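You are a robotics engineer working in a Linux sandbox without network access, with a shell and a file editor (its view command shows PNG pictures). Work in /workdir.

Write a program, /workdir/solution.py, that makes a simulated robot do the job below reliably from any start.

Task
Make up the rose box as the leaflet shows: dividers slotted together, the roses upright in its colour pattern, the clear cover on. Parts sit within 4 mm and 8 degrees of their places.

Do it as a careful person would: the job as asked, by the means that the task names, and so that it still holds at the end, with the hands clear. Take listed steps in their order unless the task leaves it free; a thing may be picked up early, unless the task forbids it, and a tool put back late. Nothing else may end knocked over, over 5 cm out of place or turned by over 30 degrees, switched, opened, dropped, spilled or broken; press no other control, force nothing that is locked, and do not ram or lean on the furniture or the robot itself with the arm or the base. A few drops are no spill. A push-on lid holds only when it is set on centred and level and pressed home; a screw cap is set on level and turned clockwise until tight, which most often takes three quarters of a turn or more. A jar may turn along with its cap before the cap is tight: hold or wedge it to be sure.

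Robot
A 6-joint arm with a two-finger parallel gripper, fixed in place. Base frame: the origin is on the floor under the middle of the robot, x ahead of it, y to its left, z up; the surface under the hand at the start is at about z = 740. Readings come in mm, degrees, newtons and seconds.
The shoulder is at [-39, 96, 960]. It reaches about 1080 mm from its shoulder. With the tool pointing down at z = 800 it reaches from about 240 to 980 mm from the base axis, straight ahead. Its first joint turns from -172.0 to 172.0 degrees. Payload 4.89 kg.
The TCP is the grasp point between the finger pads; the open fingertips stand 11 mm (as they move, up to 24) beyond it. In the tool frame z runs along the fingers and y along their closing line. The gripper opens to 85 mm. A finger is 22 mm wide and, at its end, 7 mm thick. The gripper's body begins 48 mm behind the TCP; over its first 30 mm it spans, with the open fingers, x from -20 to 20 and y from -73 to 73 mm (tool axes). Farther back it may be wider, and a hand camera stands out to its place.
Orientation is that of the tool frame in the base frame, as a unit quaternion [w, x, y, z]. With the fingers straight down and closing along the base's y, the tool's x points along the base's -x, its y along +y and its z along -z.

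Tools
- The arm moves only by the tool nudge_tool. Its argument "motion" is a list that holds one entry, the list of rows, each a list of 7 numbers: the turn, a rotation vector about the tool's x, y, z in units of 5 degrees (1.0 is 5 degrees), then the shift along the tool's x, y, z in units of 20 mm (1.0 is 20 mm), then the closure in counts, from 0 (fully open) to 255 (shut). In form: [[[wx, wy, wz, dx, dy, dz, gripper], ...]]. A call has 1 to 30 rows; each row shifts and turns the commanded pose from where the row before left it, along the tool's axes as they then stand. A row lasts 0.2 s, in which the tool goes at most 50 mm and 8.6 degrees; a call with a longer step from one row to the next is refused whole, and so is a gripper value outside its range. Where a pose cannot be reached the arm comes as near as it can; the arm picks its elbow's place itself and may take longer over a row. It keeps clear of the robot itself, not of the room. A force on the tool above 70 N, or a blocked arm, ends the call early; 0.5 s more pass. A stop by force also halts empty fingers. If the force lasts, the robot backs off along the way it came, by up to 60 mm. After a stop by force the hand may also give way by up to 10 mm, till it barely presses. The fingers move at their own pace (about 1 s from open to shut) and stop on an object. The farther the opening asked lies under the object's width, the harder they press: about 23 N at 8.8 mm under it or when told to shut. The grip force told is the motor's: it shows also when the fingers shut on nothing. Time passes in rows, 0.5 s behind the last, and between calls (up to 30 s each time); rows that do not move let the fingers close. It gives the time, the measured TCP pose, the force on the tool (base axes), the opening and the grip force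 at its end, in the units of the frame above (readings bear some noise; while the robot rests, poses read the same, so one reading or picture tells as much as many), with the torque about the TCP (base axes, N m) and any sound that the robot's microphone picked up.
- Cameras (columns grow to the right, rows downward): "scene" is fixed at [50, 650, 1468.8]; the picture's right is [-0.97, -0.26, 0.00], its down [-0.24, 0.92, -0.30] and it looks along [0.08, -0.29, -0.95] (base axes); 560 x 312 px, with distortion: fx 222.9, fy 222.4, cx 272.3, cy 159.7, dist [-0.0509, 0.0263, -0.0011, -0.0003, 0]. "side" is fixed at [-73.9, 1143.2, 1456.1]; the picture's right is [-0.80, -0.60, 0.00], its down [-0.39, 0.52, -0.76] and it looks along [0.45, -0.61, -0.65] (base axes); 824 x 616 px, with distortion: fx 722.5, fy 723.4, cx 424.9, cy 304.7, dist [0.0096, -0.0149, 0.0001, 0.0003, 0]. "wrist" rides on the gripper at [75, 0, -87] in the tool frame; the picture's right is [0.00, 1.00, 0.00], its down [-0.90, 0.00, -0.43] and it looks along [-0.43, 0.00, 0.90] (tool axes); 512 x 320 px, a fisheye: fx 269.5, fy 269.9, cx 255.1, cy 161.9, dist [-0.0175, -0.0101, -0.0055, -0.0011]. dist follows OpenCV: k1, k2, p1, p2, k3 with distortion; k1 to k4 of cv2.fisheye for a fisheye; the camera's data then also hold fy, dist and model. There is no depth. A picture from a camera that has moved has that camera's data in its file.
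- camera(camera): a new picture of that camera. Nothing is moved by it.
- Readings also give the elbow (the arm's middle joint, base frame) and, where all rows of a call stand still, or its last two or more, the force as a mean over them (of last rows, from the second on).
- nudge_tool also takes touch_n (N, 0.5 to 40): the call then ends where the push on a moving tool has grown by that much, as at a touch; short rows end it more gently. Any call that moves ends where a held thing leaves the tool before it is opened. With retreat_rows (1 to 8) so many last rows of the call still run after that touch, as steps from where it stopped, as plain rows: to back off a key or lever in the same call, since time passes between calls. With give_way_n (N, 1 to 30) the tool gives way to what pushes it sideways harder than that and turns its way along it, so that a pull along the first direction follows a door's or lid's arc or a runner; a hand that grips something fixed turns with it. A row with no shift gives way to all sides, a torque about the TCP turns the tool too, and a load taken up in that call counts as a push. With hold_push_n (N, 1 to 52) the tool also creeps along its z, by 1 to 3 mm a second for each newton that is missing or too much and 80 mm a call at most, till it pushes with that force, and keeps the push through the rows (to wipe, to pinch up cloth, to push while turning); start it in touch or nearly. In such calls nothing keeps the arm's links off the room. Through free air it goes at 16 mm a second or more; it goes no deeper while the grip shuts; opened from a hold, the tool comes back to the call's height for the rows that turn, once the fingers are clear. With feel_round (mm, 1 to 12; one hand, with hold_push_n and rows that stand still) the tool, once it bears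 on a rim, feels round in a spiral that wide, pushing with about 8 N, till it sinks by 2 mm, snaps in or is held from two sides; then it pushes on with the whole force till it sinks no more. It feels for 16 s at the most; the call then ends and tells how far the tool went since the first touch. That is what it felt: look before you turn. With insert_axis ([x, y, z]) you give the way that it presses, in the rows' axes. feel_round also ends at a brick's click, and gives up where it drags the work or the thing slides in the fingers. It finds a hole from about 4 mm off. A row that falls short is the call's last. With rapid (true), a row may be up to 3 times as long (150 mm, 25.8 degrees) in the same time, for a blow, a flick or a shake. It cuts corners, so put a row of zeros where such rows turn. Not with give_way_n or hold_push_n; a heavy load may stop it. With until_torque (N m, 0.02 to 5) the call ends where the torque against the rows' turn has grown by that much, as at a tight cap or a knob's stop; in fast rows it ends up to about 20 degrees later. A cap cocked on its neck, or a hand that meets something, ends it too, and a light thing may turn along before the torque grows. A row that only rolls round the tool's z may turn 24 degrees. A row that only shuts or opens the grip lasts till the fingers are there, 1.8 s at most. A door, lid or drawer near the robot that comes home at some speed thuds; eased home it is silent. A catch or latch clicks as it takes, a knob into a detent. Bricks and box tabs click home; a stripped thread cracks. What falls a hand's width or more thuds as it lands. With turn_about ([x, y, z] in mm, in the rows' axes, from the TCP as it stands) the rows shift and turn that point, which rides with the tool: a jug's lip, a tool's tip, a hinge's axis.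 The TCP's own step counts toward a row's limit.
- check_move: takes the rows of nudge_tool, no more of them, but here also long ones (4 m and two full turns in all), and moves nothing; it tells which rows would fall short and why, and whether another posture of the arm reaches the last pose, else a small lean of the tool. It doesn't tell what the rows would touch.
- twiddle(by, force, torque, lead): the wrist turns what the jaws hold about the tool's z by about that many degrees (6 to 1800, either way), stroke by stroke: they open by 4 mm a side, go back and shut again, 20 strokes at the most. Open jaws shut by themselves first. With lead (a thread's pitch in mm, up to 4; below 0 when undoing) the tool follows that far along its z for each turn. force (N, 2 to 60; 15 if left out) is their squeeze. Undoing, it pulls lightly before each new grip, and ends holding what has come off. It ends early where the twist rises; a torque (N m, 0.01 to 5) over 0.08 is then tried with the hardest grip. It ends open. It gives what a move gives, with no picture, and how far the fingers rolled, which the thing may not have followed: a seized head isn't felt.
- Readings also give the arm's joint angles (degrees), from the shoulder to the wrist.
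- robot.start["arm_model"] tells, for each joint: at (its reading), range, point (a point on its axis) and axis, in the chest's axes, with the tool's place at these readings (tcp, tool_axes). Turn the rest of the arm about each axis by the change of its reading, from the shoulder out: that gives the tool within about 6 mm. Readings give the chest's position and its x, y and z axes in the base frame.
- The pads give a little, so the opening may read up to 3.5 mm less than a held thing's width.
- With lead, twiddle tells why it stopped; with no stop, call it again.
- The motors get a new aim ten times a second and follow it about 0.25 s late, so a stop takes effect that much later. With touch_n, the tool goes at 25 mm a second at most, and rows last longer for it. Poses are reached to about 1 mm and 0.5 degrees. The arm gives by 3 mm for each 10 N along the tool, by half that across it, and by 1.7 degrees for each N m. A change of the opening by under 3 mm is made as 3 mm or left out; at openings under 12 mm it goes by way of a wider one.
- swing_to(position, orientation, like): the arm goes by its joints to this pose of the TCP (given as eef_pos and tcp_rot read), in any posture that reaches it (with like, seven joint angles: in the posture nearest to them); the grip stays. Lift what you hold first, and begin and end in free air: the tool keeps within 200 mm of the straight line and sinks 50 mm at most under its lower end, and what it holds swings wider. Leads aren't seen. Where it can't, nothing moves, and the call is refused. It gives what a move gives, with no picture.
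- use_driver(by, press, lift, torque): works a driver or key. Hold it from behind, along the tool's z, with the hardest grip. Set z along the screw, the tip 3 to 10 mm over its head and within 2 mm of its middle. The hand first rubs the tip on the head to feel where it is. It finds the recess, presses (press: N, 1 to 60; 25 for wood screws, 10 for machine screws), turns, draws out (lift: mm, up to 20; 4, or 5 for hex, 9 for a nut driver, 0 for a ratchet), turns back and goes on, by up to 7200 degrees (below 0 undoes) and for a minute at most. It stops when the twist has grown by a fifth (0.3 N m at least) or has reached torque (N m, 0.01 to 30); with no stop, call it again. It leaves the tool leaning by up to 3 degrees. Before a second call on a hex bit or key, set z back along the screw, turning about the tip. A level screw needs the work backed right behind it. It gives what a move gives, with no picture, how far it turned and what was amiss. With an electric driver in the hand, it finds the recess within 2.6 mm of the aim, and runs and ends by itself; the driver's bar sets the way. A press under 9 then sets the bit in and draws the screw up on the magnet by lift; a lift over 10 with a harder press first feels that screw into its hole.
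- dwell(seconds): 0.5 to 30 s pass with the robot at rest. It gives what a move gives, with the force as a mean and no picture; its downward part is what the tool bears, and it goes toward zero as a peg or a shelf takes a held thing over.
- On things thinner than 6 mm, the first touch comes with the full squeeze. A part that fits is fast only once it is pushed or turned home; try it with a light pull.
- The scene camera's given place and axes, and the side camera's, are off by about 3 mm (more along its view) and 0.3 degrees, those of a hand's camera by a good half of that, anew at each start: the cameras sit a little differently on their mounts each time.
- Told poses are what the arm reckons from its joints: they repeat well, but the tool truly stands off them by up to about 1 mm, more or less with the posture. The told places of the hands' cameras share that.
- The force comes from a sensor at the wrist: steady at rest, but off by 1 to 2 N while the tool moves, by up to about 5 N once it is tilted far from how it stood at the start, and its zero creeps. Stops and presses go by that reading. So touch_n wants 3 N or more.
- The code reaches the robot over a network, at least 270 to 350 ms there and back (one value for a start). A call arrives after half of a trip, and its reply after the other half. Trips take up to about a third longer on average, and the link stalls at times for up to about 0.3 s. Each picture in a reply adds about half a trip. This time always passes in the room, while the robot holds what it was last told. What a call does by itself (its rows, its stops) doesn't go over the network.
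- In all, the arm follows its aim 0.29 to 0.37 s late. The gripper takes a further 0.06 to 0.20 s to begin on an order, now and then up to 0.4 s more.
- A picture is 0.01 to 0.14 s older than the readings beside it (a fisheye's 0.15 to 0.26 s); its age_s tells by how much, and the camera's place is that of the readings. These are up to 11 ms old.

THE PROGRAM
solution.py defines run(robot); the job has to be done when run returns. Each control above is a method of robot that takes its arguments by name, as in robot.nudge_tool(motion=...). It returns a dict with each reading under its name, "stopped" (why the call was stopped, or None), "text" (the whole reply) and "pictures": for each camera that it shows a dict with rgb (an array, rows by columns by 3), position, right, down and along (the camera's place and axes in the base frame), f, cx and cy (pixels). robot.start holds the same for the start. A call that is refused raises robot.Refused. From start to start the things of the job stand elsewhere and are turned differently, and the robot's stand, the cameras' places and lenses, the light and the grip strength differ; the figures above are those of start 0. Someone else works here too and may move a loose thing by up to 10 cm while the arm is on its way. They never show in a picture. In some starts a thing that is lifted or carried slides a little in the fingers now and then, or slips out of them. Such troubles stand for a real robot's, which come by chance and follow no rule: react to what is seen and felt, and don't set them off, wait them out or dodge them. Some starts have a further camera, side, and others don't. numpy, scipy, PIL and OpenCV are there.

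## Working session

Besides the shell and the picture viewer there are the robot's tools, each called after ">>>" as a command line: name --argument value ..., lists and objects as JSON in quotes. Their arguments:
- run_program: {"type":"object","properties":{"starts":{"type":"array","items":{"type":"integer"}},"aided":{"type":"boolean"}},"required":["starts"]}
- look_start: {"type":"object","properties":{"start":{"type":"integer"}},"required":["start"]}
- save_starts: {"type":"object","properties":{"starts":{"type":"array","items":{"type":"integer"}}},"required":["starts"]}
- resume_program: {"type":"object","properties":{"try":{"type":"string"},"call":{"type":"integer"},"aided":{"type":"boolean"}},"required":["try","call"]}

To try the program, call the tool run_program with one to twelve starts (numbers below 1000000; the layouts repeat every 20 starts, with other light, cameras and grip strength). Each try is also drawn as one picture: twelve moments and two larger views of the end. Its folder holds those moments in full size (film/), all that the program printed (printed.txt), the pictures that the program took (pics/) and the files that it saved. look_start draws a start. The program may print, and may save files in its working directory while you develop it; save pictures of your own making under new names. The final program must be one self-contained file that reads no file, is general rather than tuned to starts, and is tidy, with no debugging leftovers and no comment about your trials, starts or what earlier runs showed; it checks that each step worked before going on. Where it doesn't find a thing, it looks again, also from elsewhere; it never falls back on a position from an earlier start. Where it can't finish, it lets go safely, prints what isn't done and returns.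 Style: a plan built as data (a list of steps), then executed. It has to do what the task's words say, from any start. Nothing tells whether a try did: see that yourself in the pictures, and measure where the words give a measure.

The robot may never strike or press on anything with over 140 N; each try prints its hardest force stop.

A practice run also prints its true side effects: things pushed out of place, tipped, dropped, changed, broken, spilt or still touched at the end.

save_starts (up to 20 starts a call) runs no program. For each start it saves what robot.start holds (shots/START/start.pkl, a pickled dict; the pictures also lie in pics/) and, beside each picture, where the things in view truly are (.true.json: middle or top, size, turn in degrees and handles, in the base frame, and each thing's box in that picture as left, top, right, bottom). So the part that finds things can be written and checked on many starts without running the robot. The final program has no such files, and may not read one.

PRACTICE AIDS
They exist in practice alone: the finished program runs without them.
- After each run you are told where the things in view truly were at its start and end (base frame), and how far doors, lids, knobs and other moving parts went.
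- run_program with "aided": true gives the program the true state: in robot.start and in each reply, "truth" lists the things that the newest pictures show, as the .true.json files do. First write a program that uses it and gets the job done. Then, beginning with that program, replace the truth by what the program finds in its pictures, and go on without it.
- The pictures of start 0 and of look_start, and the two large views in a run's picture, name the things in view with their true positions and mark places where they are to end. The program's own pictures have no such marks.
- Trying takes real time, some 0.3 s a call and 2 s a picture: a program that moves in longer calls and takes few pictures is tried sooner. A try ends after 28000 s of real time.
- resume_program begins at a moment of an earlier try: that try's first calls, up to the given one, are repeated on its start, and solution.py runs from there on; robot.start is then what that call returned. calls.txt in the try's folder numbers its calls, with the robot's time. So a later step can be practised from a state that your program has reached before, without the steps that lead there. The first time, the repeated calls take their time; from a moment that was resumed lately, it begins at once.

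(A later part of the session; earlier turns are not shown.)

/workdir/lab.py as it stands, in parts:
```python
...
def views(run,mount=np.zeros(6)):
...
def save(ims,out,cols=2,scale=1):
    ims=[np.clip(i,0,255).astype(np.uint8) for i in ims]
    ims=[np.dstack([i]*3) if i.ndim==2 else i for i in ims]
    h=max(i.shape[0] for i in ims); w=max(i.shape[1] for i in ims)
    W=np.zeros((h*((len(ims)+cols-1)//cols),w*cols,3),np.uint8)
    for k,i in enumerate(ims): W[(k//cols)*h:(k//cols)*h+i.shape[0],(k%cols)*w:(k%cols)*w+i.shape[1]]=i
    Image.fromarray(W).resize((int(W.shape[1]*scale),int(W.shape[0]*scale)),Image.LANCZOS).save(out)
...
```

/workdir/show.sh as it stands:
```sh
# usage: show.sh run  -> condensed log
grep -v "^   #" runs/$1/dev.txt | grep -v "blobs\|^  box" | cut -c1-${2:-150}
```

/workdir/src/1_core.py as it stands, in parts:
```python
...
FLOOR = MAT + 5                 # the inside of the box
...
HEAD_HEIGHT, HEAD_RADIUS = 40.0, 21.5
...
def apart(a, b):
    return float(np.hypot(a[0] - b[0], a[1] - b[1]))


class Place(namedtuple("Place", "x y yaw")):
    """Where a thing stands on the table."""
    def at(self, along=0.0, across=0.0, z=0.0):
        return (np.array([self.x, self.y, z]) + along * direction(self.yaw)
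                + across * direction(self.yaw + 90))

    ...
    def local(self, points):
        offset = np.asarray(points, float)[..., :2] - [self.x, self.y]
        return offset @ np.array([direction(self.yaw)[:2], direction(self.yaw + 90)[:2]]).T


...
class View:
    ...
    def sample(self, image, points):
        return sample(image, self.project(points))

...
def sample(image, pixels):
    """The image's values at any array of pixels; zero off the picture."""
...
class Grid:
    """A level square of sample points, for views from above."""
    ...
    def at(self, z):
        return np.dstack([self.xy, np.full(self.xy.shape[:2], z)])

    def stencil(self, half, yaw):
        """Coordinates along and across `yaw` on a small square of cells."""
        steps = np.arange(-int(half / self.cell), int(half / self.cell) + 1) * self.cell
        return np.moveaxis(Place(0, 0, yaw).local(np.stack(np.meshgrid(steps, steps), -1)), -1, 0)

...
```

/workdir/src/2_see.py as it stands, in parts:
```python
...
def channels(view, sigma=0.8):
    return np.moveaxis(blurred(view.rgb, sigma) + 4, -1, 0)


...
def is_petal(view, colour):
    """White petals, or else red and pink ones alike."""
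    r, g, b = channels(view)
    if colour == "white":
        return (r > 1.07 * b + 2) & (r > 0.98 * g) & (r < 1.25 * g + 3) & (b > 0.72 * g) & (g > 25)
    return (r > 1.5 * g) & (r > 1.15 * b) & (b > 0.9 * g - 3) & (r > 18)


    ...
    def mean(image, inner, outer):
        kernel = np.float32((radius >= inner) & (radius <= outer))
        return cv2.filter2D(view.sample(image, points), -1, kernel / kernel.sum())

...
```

View /workdir/v/a.png

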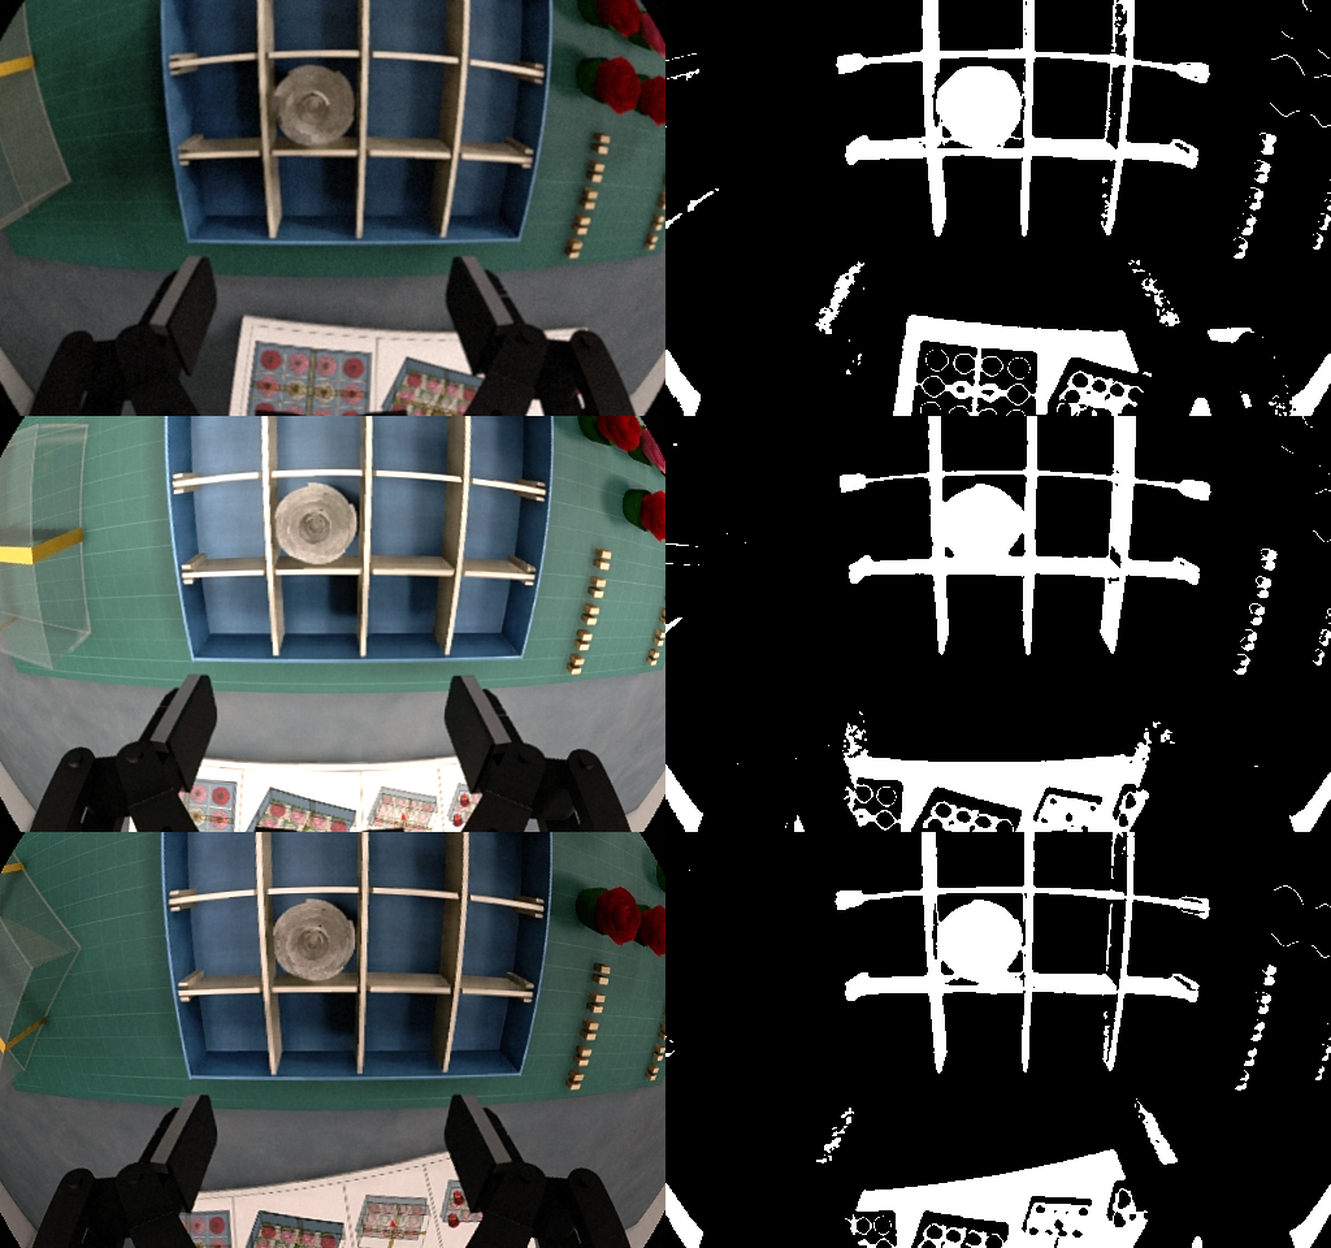

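```bash
cd /workdir && sh show.sh 012_start9 120 | head -24; grep -n -B14 -A8 "insert" runs/012_start9/dev.txt | sed -n 24,50p | cut -c1-170; echo; sh show.sh 012_start15 120 | grep -v "^  rose\|^  grip\|^survey" | tail -n +22 | cut -c1-100 | tr '\n' '|' | cut -c1-4000
```

```text
STEP find the box ()
box P(525.0,425.3,89.98) mount [ 1.16  1.81  2.5   0.15 -0.    0.01]
STEP find the parts ()
survey ((p [424. 741.]) (p [486. 741.]) (r [486. 617.]) (w [362. 741.]) (p [424. 803.]) (w [486. 804.]) (r [349. 598.]) 
STEP slot in a long divider (231.00 0 -29.00)
divider P(618.0,709.8,89.96)
  held P(554.0,414.1,90.12) P(553.2,414.0,90.20)
  insert (False False False False) [ 0.53 -0.37  0.  ]
  pressed -0.75
STEP slot in a long divider (231.00 0 29.00)
divider P(644.1,710.0,89.98)
  held P(494.9,412.8,89.98) P(494.9,413.5,90.20)
  insert (False False False True) [-0.04 -0.14 27.4 ]
SETBACK stopped in row 1: the force on the tool passed its limit at 83 N (the readings are from after the stop); the com
STEP slot in a long divider (231.00 0 29.00)
survey ((p [424. 741.]) (p [486. 742.]) (r [486. 617.]) (w [362. 741.]) (p [424. 803.]) (w [486. 804.]) (r [349. 598.]) 
survey ((p [424. 741.]) (w [363. 741.]) (r [350. 598.]) (p [486. 741.]) (r [487. 679.]) (p [362. 803.]) (r [487. 617.]) 
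SETBACK the part isn't to be seen
STEP slot in a long divider (231.00 0 29.00)
survey ((p [424. 741.]) (p [486. 741.]) (r [487. 617.]) (w [362. 741.]) (p [424. 802.]) (w [486. 803.]) (r [350. 598.]) 
survey ((p [424. 741.]) (w [363. 741.]) (r [350. 598.]) (p [486. 741.]) (r [487. 679.]) (p [363. 803.]) (r [487. 617.]) 
SETBACK the part isn't to be seen
STEP slot in a long divider (231.00 0 29.00)
survey ((p [424. 741.]) (p [486. 741.]) (r [486. 617.]) (w [362. 741.]) (p [424. 802.]) (w [486. 804.]) (r [349. 597.]) 
--
66-   #51 t 90.60 [644.4, 674.0, 792.6] F [0.0, 0.3, 1.2] M [-0.03, 0.03, 0.03] w 15.60 0.10 {'touch_n': 4}  
67-   #52 t 92.10 [644.4, 674.1, 792.8] F [0.1, 0.2, 1.1] M [-0.03, 0.04, 0.03] w 2.90 22.70   
68-   #53 t 93.90 [643.9, 674.2, 827.8] F [0.1, 0.0, 0.9] M [0.02, 0.04, 0.01] w 2.90 23.30   
69-   #54 t 95.20 [644.1, 674.3, 879.8] F [0.4, -0.1, 0.8] M [0.02, 0.08, 0.0] w 2.90 23.90   
70-   #55 t 98.20 [495.7, 377.2, 879.6] F [1.1, -0.2, 0.7] M [0.03, 0.19, 0.04] w 2.90 22.60   
71-   #56 t 99.40 [495.2, 376.9, 862.5] F [0.3, 0.0, 1.0] M [0.01, 0.05, 0.04] w 2.90 22.70   
72-   #57 picture wrist
73-  box P(525.2,425.5,90.09)
74-  held P(494.9,412.8,89.98) P(494.9,413.5,90.20)
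75-   #58 t 101.30 [496.1, 387.4, 844.0] F [-0.6, -0.6, 0.7] M [0.08, -0.07, 0.01] w 2.90 22.70   
76-   #59 t 103.10 [496.2, 387.5, 834.0] F [0.3, 0.6, 1.5] M [-0.08, 0.05, 0.02] w 2.90 22.80 {'touch_n': 4}  
77-   #60 t 104.50 [496.7, 386.3, 834.0] F [0.2, -0.2, 1.0] M [0.02, 0.06, 0.02] w 2.90 22.80 {'touch_n': 6}  
78-   #61 t 105.80 [496.2, 388.3, 830.2] F [0.1, -0.5, 1.2] M [0.09, 0.03, 0.02] w 2.90 22.60 {'touch_n': 4}  
79-   #62 t 107.60 [496.4, 388.7, 825.2] F [-0.1, 0.2, 2.3] M [0.11, -0.02, 0.03] w 2.90 22.70 {'touch_n': 7} stopped in row 5: the force on the tool changed by as much a
80:  insert (False False False True) [-0.04 -0.14 27.4 ]
81-   #63 t 109.20 [496.3, 388.7, 825.2] F [-0.3, 0.1, 1.5] M [0.01, -0.01, 0.02] w 16.00 0.10   
82-   #64 t 110.90 [496.8, 388.7, 865.1] F [-0.5, -0.4, 0.7] M [0.08, -0.06, 0.02] w 16.00 0.10   
83-   #65 t 112.50 [496.8, 388.7, 865.0] F [-0.7, -0.3, 0.8] M [0.06, -0.07, 0.01] w 0.00 22.50   
84-   #66 t 114.00 [496.8, 389.3, 837.1] F [-4.8, -4.0, 31.7] M [-0.38, 0.15, 0.0] w 0.00 18.00   
85-   #67 t 115.20 [497.0, 389.7, 836.3] F [-7.6, -8.5, 59.7] M [-0.74, 0.09, -0.02] w 0.00 18.30   
86-   #68 t 116.40 [497.2, 390.5, 837.0] F [-5.1, -2.1, 11.1] M [-0.08, 0.11, 0.01] w 0.00 19.10  stopped in row 1: the force on the tool passed its limit at 83 N (the re
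87-SETBACK stopped in row 1: the force on the tool passed its limit at 83 N (the readings are from after the stop); the commanded pose is now the measured one
88-   #69 t 117.80 [498.4, 390.4, 897.4] F [-0.2, -0.3, 1.2] M [0.07, 0.0, 0.01] w 0.00 22.00   

  insert (False False False False) [ 0.32  0.23 -0.1 ]|  pressed -0.55|STEP slot in a short divider (173.00 58.00 0)|divider P(240.6,689.9,-0.17)|  held P(466.4,662.1,89.83) P(465.5,661.6,89.95)|  insert (False False False False) [-0.1  -0.21  0.  ]|  pressed -0.85|STEP set a white rose (white -29.00 0)|  put [ 0.02 -0.33  0.43] 33.20 2.40|  in cell (-29.00 0) None|  put [-0.22  0.06  3.03] 33.20 2.40|  in cell (-29.00 0) None|  put [-0.07  0.12  2.93] 33.20 2.50|  in cell (-29.00 0) None|  put [ 0.27 -0.1   2.43] 33.20 2.50|  in cell (-29.00 0) None|  put [0.   0.18 2.53] 33.20 2.00|  in cell (-29.00 0) None|  put [ 0.33 -0.17  4.23] 32.90 2.40|SETBACK the rose doesn't get into its place|STEP set a white rose (white -29.00 0)|  in cell (-29.00 0) [-0.98 -0.06]|STEP set a white rose (white 29.00 0)|  put [-0.35 -0.03  0.03] 33.20 1.90|  in cell (29.00 0) [ 0.08 -0.93]|STEP set a pink rose (pink -29.00 -58.00)|  put [ 0.29 -0.13  1.23] 33.60 3.10|  in cell (-29.00 -58.00) [-0.58  0.27]|STEP set a pink rose (pink 29.00 -58.00)|  put [0.17 1.34 1.33] 33.60 2.10|  in cell (29.00 -58.00) [ 0.04 -1.57]|STEP set a pink rose (pink -87.00 0)|  put [-0.33  0.26  0.83] 33.20 2.30|  in cell (-87.00 0) [ 0.38 -0.47]|STEP set a pink rose (pink 87.00 0)|  put [0.14 0.33 0.43] 33.20 2.90|  in cell (87.00 0) [-0.13 -0.09]|STEP set a pink rose (pink -29.00 58.00)|  put [ 0.16 -0.28  0.33] 33.20 1.80|  in cell (-29.00 58.00) [0.3  0.25]|STEP set a pink rose (pink 29.00 58.00)|  put [-0.02 -0.3   0.33] 33.60 3.00|  in cell (29.00 58.00) [0.61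 0.09]|STEP set a red rose (red -87.00 -58.00)|  put [0.   0.44 0.55] 33.60 2.50|  in cell (-87.00 -58.00) [-0.68 -1.64]|STEP set a red rose (red 87.00 -58.00)|  put [ 0.54 -0.52  0.73] 33.20 2.10|  in cell (87.00 -58.00) [-0.4  0.7]|STEP set a red rose (red -87.00 58.00)|  put [ 0.63 -0.66  0.83] 33.20 2.80|  in cell (-87.00 58.00) [-0.38  0.17]|STEP set a red rose (red 87.00 58.00)|  put [-0.1   0.07  0.23] 33.20 2.40|  in cell (87.00 58.00) [0.33 1.59]|STEP check a white rose (white -29.00 0)|  in cell (-29.00 0) None|SETBACK the part isn't to be seen|STEP check a white rose (white -29.00 0)|  put [-0.19 -0.11  0.93] 33.60 2.70|  in cell (-29.00 0) [ 0.73 -0.9 ]|STEP check a white rose (white 29.00 0)|  in cell (29.00 0) [ 0.05 -1.16]|STEP check a pink rose (pink -29.00 -58.00)|  in cell (-29.00 -58.00) [-0.55  0.09]|STEP check a pink rose (pink 29.00 -58.00)|  in cell (29.00 -58.00) [ 0.17 -1.7 ]|STEP check a pink rose (pink -87.00 0)|  in cell (-87.00 0) [ 0.39 -0.65]|STEP check a pink rose (pink 87.00 0)|  in cell (87.00 0) [-0.12 -0.19]|STEP check a pink rose (pink -29.00 58.00)|  in cell (-29.00 58.00) [0.17 0.36]|STEP check a pink rose (pink 29.00 58.00)|  in cell (29.00 58.00) [ 0.62 -0.3 ]|STEP check a red rose (red -87.00 -58.00)|  in cell (-87.00 -58.00) [-0.79 -1.34]|STEP check a red rose (red 87.00 -58.00)|  in cell (87.00 -58.00) [-0.42  0.88]|STEP check a red rose (red -87.00 58.00)|  in cell (-87.00 58.00) [-0.11  0.84]|STEP check a red rose (red 87.00 58.00)|  in cell (87.00 58.00) [0.46 1.48]|STEP put the cover on ()|cover P(900.6,636.1,129.00) (P(898.7,635.3,130.26) 815.52)|  way (True 40)|  held P(524.1,733.0,180.24) 897.42 None|SETBACK the cover doesn't show in the hand|STEP put the cover on ()|cover P(900.5,636.0,129.00) (P(899.1,635.5,130.42) 815.83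)|  way (True 40)|  held P(524.9,733.4,180.17) 898.83 (P(524.5,732.0,179.55) 898.82)|  lowered True [-0.53 -0.24 -0.17]|cover P(524.9,673.7,0.00) (P(524.6,674.5,0.18) 820.48)|  on box (P(524.6,674.5,0.18) 820.48) P(524.9,673.7,179.90)|
```

```bash
cd /workdir && grep -B7 "hold nothing" runs/012_start6/dev.txt | cut -c1-170; grep -h "#" runs/012_start*/dev.txt | grep -o "\['.*" | sort | uniq -c | sort -rn | head; cat > t21.py <<'EOF'
from lab import *
import re
def find_n(run,pat,k=0):
    L=open(f'runs/{run}/dev.txt').read().split('\n')
    idx=[i for i,l in enumerate(L) if pat in l][k]
    for j in range(idx,-1,-1):
        m=re.match(r'\s+#(\d+) picture',L[j])
        if m: return int(m.group(1))
if __name__=='__main__':
  ims=[]
  for run in ('012_start0','012_start6','012_start15'):
    V=views(run)
    n=find_n(run,'in cell')
    v=[v for v in V if v.log['n']==n][0]
    r,g,b=channels(v,1.0)
    ims+= [np.clip((b/r-0.6)/0.4,0,1)[20:150,180:310]*255]
  v=views('012_start15'); n=find_n('012_start15','held',5); v=[x for x in v if x.log['n']==n][0]
  save(ims,'v/a.png',3,2.5)
  save([v.rgb],'v/b.png',1,1.5)
EOF
python3 t21.py
```

```text
  rose white [685.12 -97.51 789.  ] [685.14 -97.52 786.81] 0.00
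  grip 0 5 -45.06 -30.06
   #210 t 374.60 [685.6, -97.5, 875.0] F [-0.9, 0.0, -0.2] M [-0.01, -0.11, 0.0] w 52.40 0.10   
   #211 t 375.90 [684.9, -97.9, 846.0] F [-0.7, 0.0, -0.2] M [-0.01, -0.1, 0.02] w 52.40 0.10   
   #212 t 378.50 [685.2, -97.9, 807.5] F [-0.9, 0.0, -0.2] M [-0.01, -0.12, 0.01] w 52.40 0.00 {'touch_n': 4}  
   #213 t 381.00 [685.2, -97.8, 807.3] F [-1.2, 0.3, -0.4] M [-0.04, -0.16, 0.01] w 36.00 0.00   
   #214 t 382.60 [685.1, -97.8, 807.2] F [-1.1, 0.0, 0.1] M [0.0, -0.14, 0.01] w 52.00 0.20   
SETBACK the fingers hold nothing
```

View /workdir/v/a.png

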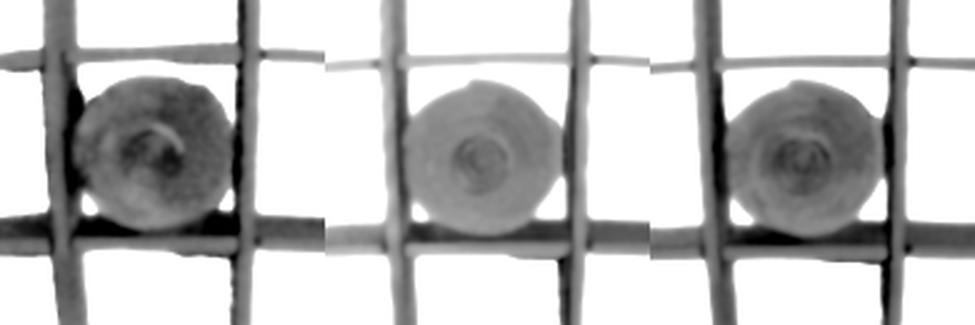

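View /workdir/v/b.png

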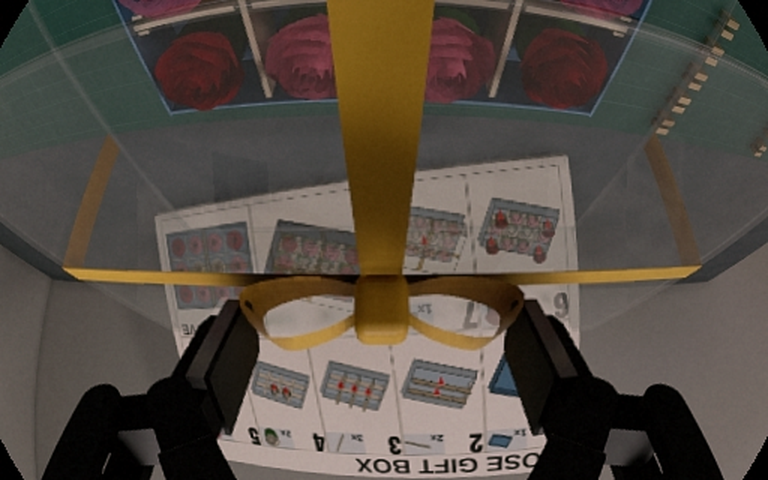

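```bash
cd /workdir && python3 - <<'EOF'
import re,glob
for f in sorted(glob.glob('runs/012_*/dev.txt')):
    prev=None; out=[]
    for l in open(f):
        m=re.match(r'\s+#(\d+) t ([\d.]+) .* w ([\d.]+) ([\d.]+)',l)
        if m:
            t,w,g=map(float,m.groups()[1:])
            if prev and 50<prev[1]<54 and w<45: out.append('%.1f/%.1f/%.1f'%(t-prev[0],w,g))
            prev=(t,w,g)
    print(f,*out)
EOF
cat runs/012_start15/calls.txt | tail -3; ls runs/012_start15; stat -c '%y %n' runs/012_start*/dev.txt runs/011_start0/dev.txt solution.py; nproc
```

```text
runs/012_start0/dev.txt 1.6/33.2/2.6
runs/012_start15/dev.txt 1.6/33.6/3.4 1.5/33.2/3.0 1.7/33.2/3.3 1.5/33.6/3.3 1.7/33.2/3.1 1.5/33.2/3.3 1.5/33.6/3.8 1.8/33.6/2.8 1.5/33.6/2.9 1.6/33.6/2.9 1.5/33.2/3.4 1.6/33.2/2.8 1.5/33.6/3.2 1.7/33.6/3.7 1.5/33.6/3.3 1.5/33.2/2.9 1.5/33.2/2.8 1.5/33.6/3.6
runs/012_start6/dev.txt 2.3/32.4/3.3 2.4/32.8/2.6 2.5/36.0/0.0 2.3/32.0/2.1 1.6/33.2/2.5
runs/012_start9/dev.txt
679 1103.3 s nudge_tool
680 1103.6 s camera
681 1105.2 s nudge_tool
calls.txt
dev.txt
film
film.png
log.jsonl
pics
printed.txt
solution.py
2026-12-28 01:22:29.948317653 +0000 runs/012_start0/dev.txt
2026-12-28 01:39:54.099441928 +0000 runs/012_start15/dev.txt
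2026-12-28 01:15:55.740827159 +0000 runs/012_start6/dev.txt
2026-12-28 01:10:53.159358700 +0000 runs/012_start9/dev.txt
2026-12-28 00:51:22.299302726 +0000 runs/011_start0/dev.txt
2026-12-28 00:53:13.718836931 +0000 solution.py
2
```

```bash
cd /workdir && cat > t22.py <<'EOF'
from lab import *
import re
def fit_in_cell(view, colour, middle):
    grid = Grid(middle, 34, 0.5)
    petals = view.sample(is_petal(view, colour), grid.at(middle[2]))
    disc = np.float32(np.hypot(*grid.stencil(HEAD_RADIUS, 0)) < HEAD_RADIUS)
    share = cv2.filter2D(petals, -1, disc / disc.sum(), borderType=cv2.BORDER_CONSTANT)
    return grid.xy[share > share.max() - 0.004].mean(0), share.max()
for run in ('012_start0','012_start6','012_start15'):
    V={v.log['n']:v for v in views(run)}
    n=None
    for l in open(f'runs/{run}/dev.txt'):
        m=re.match(r'\s+#(\d+) picture',l)
        if m: n=int(m.group(1))
        m=re.match(r'\s+box P\((.*)\)',l)
        if m: box=Place(*map(float,m.group(1).split(',')))
        m=re.match(r'\s+in cell \((\S+) (\S+)\) (.*)',l)
        if m:
            cell=float(m.group(1)),float(m.group(2)); v=V[n]
            col='white' if cell[1]==0 and abs(cell[0])<40 else 'red'
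            mid=box.at(*cell,FLOOR+HEAD_HEIGHT)
            xy,sh=fit_in_cell(v,col,mid)
            T=[t for t in v.log['truth'] if apart(t['middle'],mid)<20 and 'rose' in t['name']] if v.log['truth'] else []
            print(run[9:],col,cell,box.local(xy)-cell,'%.3f'%sh,m.group(3),box.local(T[0]['middle'])-cell if T else None)
EOF
python3 -c "
import json
l=[json.loads(x) for x in open('/workdir/runs/012_start15/log.jsonl')][-1]; print(l['truth'][:2])"; python3 t22.py 2>&1 | tail -40
```

```text
[{'name': 'long divider', 'centre': [525.0, 645.0, 771.0], 'size': [231.0, 3.0, 34.0], 'yaw': 0.0, 'tilt': 0, 'foot_top_z': [754.0, 788.0]}, {'name': 'long divider', 'centre': [525.0, 703.0, 771.0], 'size': [231.0, 3.0, 34.0], 'yaw': 0.0, 'tilt': 0, 'foot_top_z': [754.0, 788.0]}]
Traceback (most recent call last):
  File "/workdir/t22.py", line 23, in <module>
    T=[t for t in v.log['truth'] if apart(t['middle'],mid)<20 and 'rose' in t['name']] if v.log['truth'] else []
                                          ~^^^^^^^^^^
KeyError: 'middle'
```

```bash
cd /workdir && sed -i "s/t\['middle'\]/t['centre']/; s/T\[0\]\['middle'\]/T[0]['centre']/" t22.py && python3 t22.py 2>&1 | tail -40; python3 -c "
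import json
l=[json.loads(x) for x in open('/workdir/runs/012_start15/log.jsonl')][-1]; print([ (t['name'],t['centre'],t['tilt']) for t in l['truth']])"
```

```text
0 white (-29.0, 0.0) [ 0.48 -0.85] 1.000 None [ 0.4  -0.14]
6 white (-29.0, 0.0) [-1.19 -0.57] 1.000 [-2.83 -3.24] [ 0.   -0.49]
15 white (-29.0, 0.0) [-0.1  -0.13] 1.000 None [0.5  0.52]
15 white (-29.0, 0.0) [-0.4  -1.18] 1.000 None [-0.5  -0.31]
15 white (-29.0, 0.0) [-0.26 -1.65] 1.000 None [-0.5  -1.29]
15 white (-29.0, 0.0) [-0.96 -1.35] 1.000 None [-0.5 -1.2]
15 white (-29.0, 0.0) [-0.16 -1.16] 1.000 None [ 0.5 -0.4]
15 white (-29.0, 0.0) [-0.74 -0.33] 1.000 [-0.98 -0.06] [-0.5  -0.21]
15 white (29.0, 0.0) [ 0.07 -0.83] 1.000 [ 0.08 -0.93] [-0.4  -0.12]
15 red (-29.0, -58.0) [-0.76 -0.44] 1.000 [-0.58  0.27] [-0.71 -0.35]
15 red (29.0, -58.0) [ 0.09 -2.2 ] 1.000 [ 0.04 -1.57] [-0.52 -2.16]
15 red (-87.0, 0.0) [-0.18 -0.98] 1.000 [ 0.38 -0.47] [ 0.4  -0.29]
15 red (87.0, 0.0) [ 0.32 -0.63] 1.000 [-0.13 -0.09] [-1.    0.11]
15 red (-29.0, 58.0) [-0.04 -0.48] 1.000 [0.3  0.25] [ 0.34 -0.33]
15 red (29.0, 58.0) [ 0.74 -0.34] 1.000 [0.61 0.09] [0.29 0.01]
15 red (-87.0, -58.0) [-1.32 -2.81] 1.000 [-0.68 -1.64] None
15 red (87.0, -58.0) [0.28 0.31] 1.000 [-0.4  0.7] [-0.76  0.71]
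15 red (-87.0, 58.0) [-1.   -0.38] 1.000 [-0.38  0.17] [-0.65  0.57]
15 red (87.0, 58.0) [0.72 0.94] 1.000 [0.33 1.59] [0.12 0.97]
15 white (-29.0, 0.0) [-0.73 -0.18] 1.000 None [-0.4   0.02]
15 white (-29.0, 0.0) [ 0.18 -0.62] 1.000 [ 0.73 -0.9 ] [ 0.6  -0.04]
15 white (29.0, 0.0) [ 0.28 -0.9 ] 1.000 [ 0.05 -1.16] [-0.8  -0.42]
15 red (-29.0, -58.0) [-0.75 -0.74] 1.000 [-0.55  0.09] [-0.2   0.15]
15 red (29.0, -58.0) [ 0.18 -2.14] 1.000 [ 0.17 -1.7 ] [ 0.17 -1.72]
15 red (-87.0, 0.0) [-0.12 -1.22] 1.000 [ 0.39 -0.65] [ 0.3  -0.71]
15 red (87.0, 0.0) [ 0.23 -0.77] 1.000 [-0.12 -0.19] [-0.8   0.01]
15 red (-29.0, 58.0) [-0.21 -0.26] 1.000 [0.17 0.36] [ 0.36 -0.07]
15 red (29.0, 58.0) [ 0.88 -0.69] 1.000 [ 0.62 -0.3 ] [ 0.45 -0.37]
15 red (-87.0, -58.0) [-1.59 -2.43] 1.000 [-0.79 -1.34] None
15 red (87.0, -58.0) [0.16 0.43] 1.000 [-0.42  0.88] [-0.52  0.47]
15 red (-87.0, 58.0) [-0.49  0.26] 1.000 [-0.11  0.84] [-0.98  1.08]
15 red (87.0, 58.0) [0.89 0.81] 1.000 [0.46 1.48] [0.3  0.85]
[('long divider', [525.0, 645.0, 771.0], 0), ('long divider', [525.0, 703.0, 771.0], 0), ('short divider', [467.0, 674.0, 771.0], 0), ('short divider', [583.0, 675.0, 771.0], 0), ('short divider', [525.0, 674.0, 771.0], 0), ('red paper rose', [437.0, 615.0, 782.0], 0), ('pink paper rose', [611.0, 675.0, 782.0], 0), ('pink paper rose', [554.0, 616.0, 782.0], 0), ('red paper rose', [438.0, 731.0, 782.0], 0), ('pink paper rose', [554.0, 732.0, 782.0], 0), ('white paper rose', [553.0, 674.0, 782.0], 0), ('white paper rose', [496.0, 674.0, 782.0], 0), ('pink paper rose', [496.0, 734.0, 782.0], 0), ('red paper rose', [612.0, 616.0, 782.0], 0), ('pink paper rose', [438.0, 674.0, 782.0], 0), ('pink paper rose', [495.0, 616.0, 782.0], 0)]
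```

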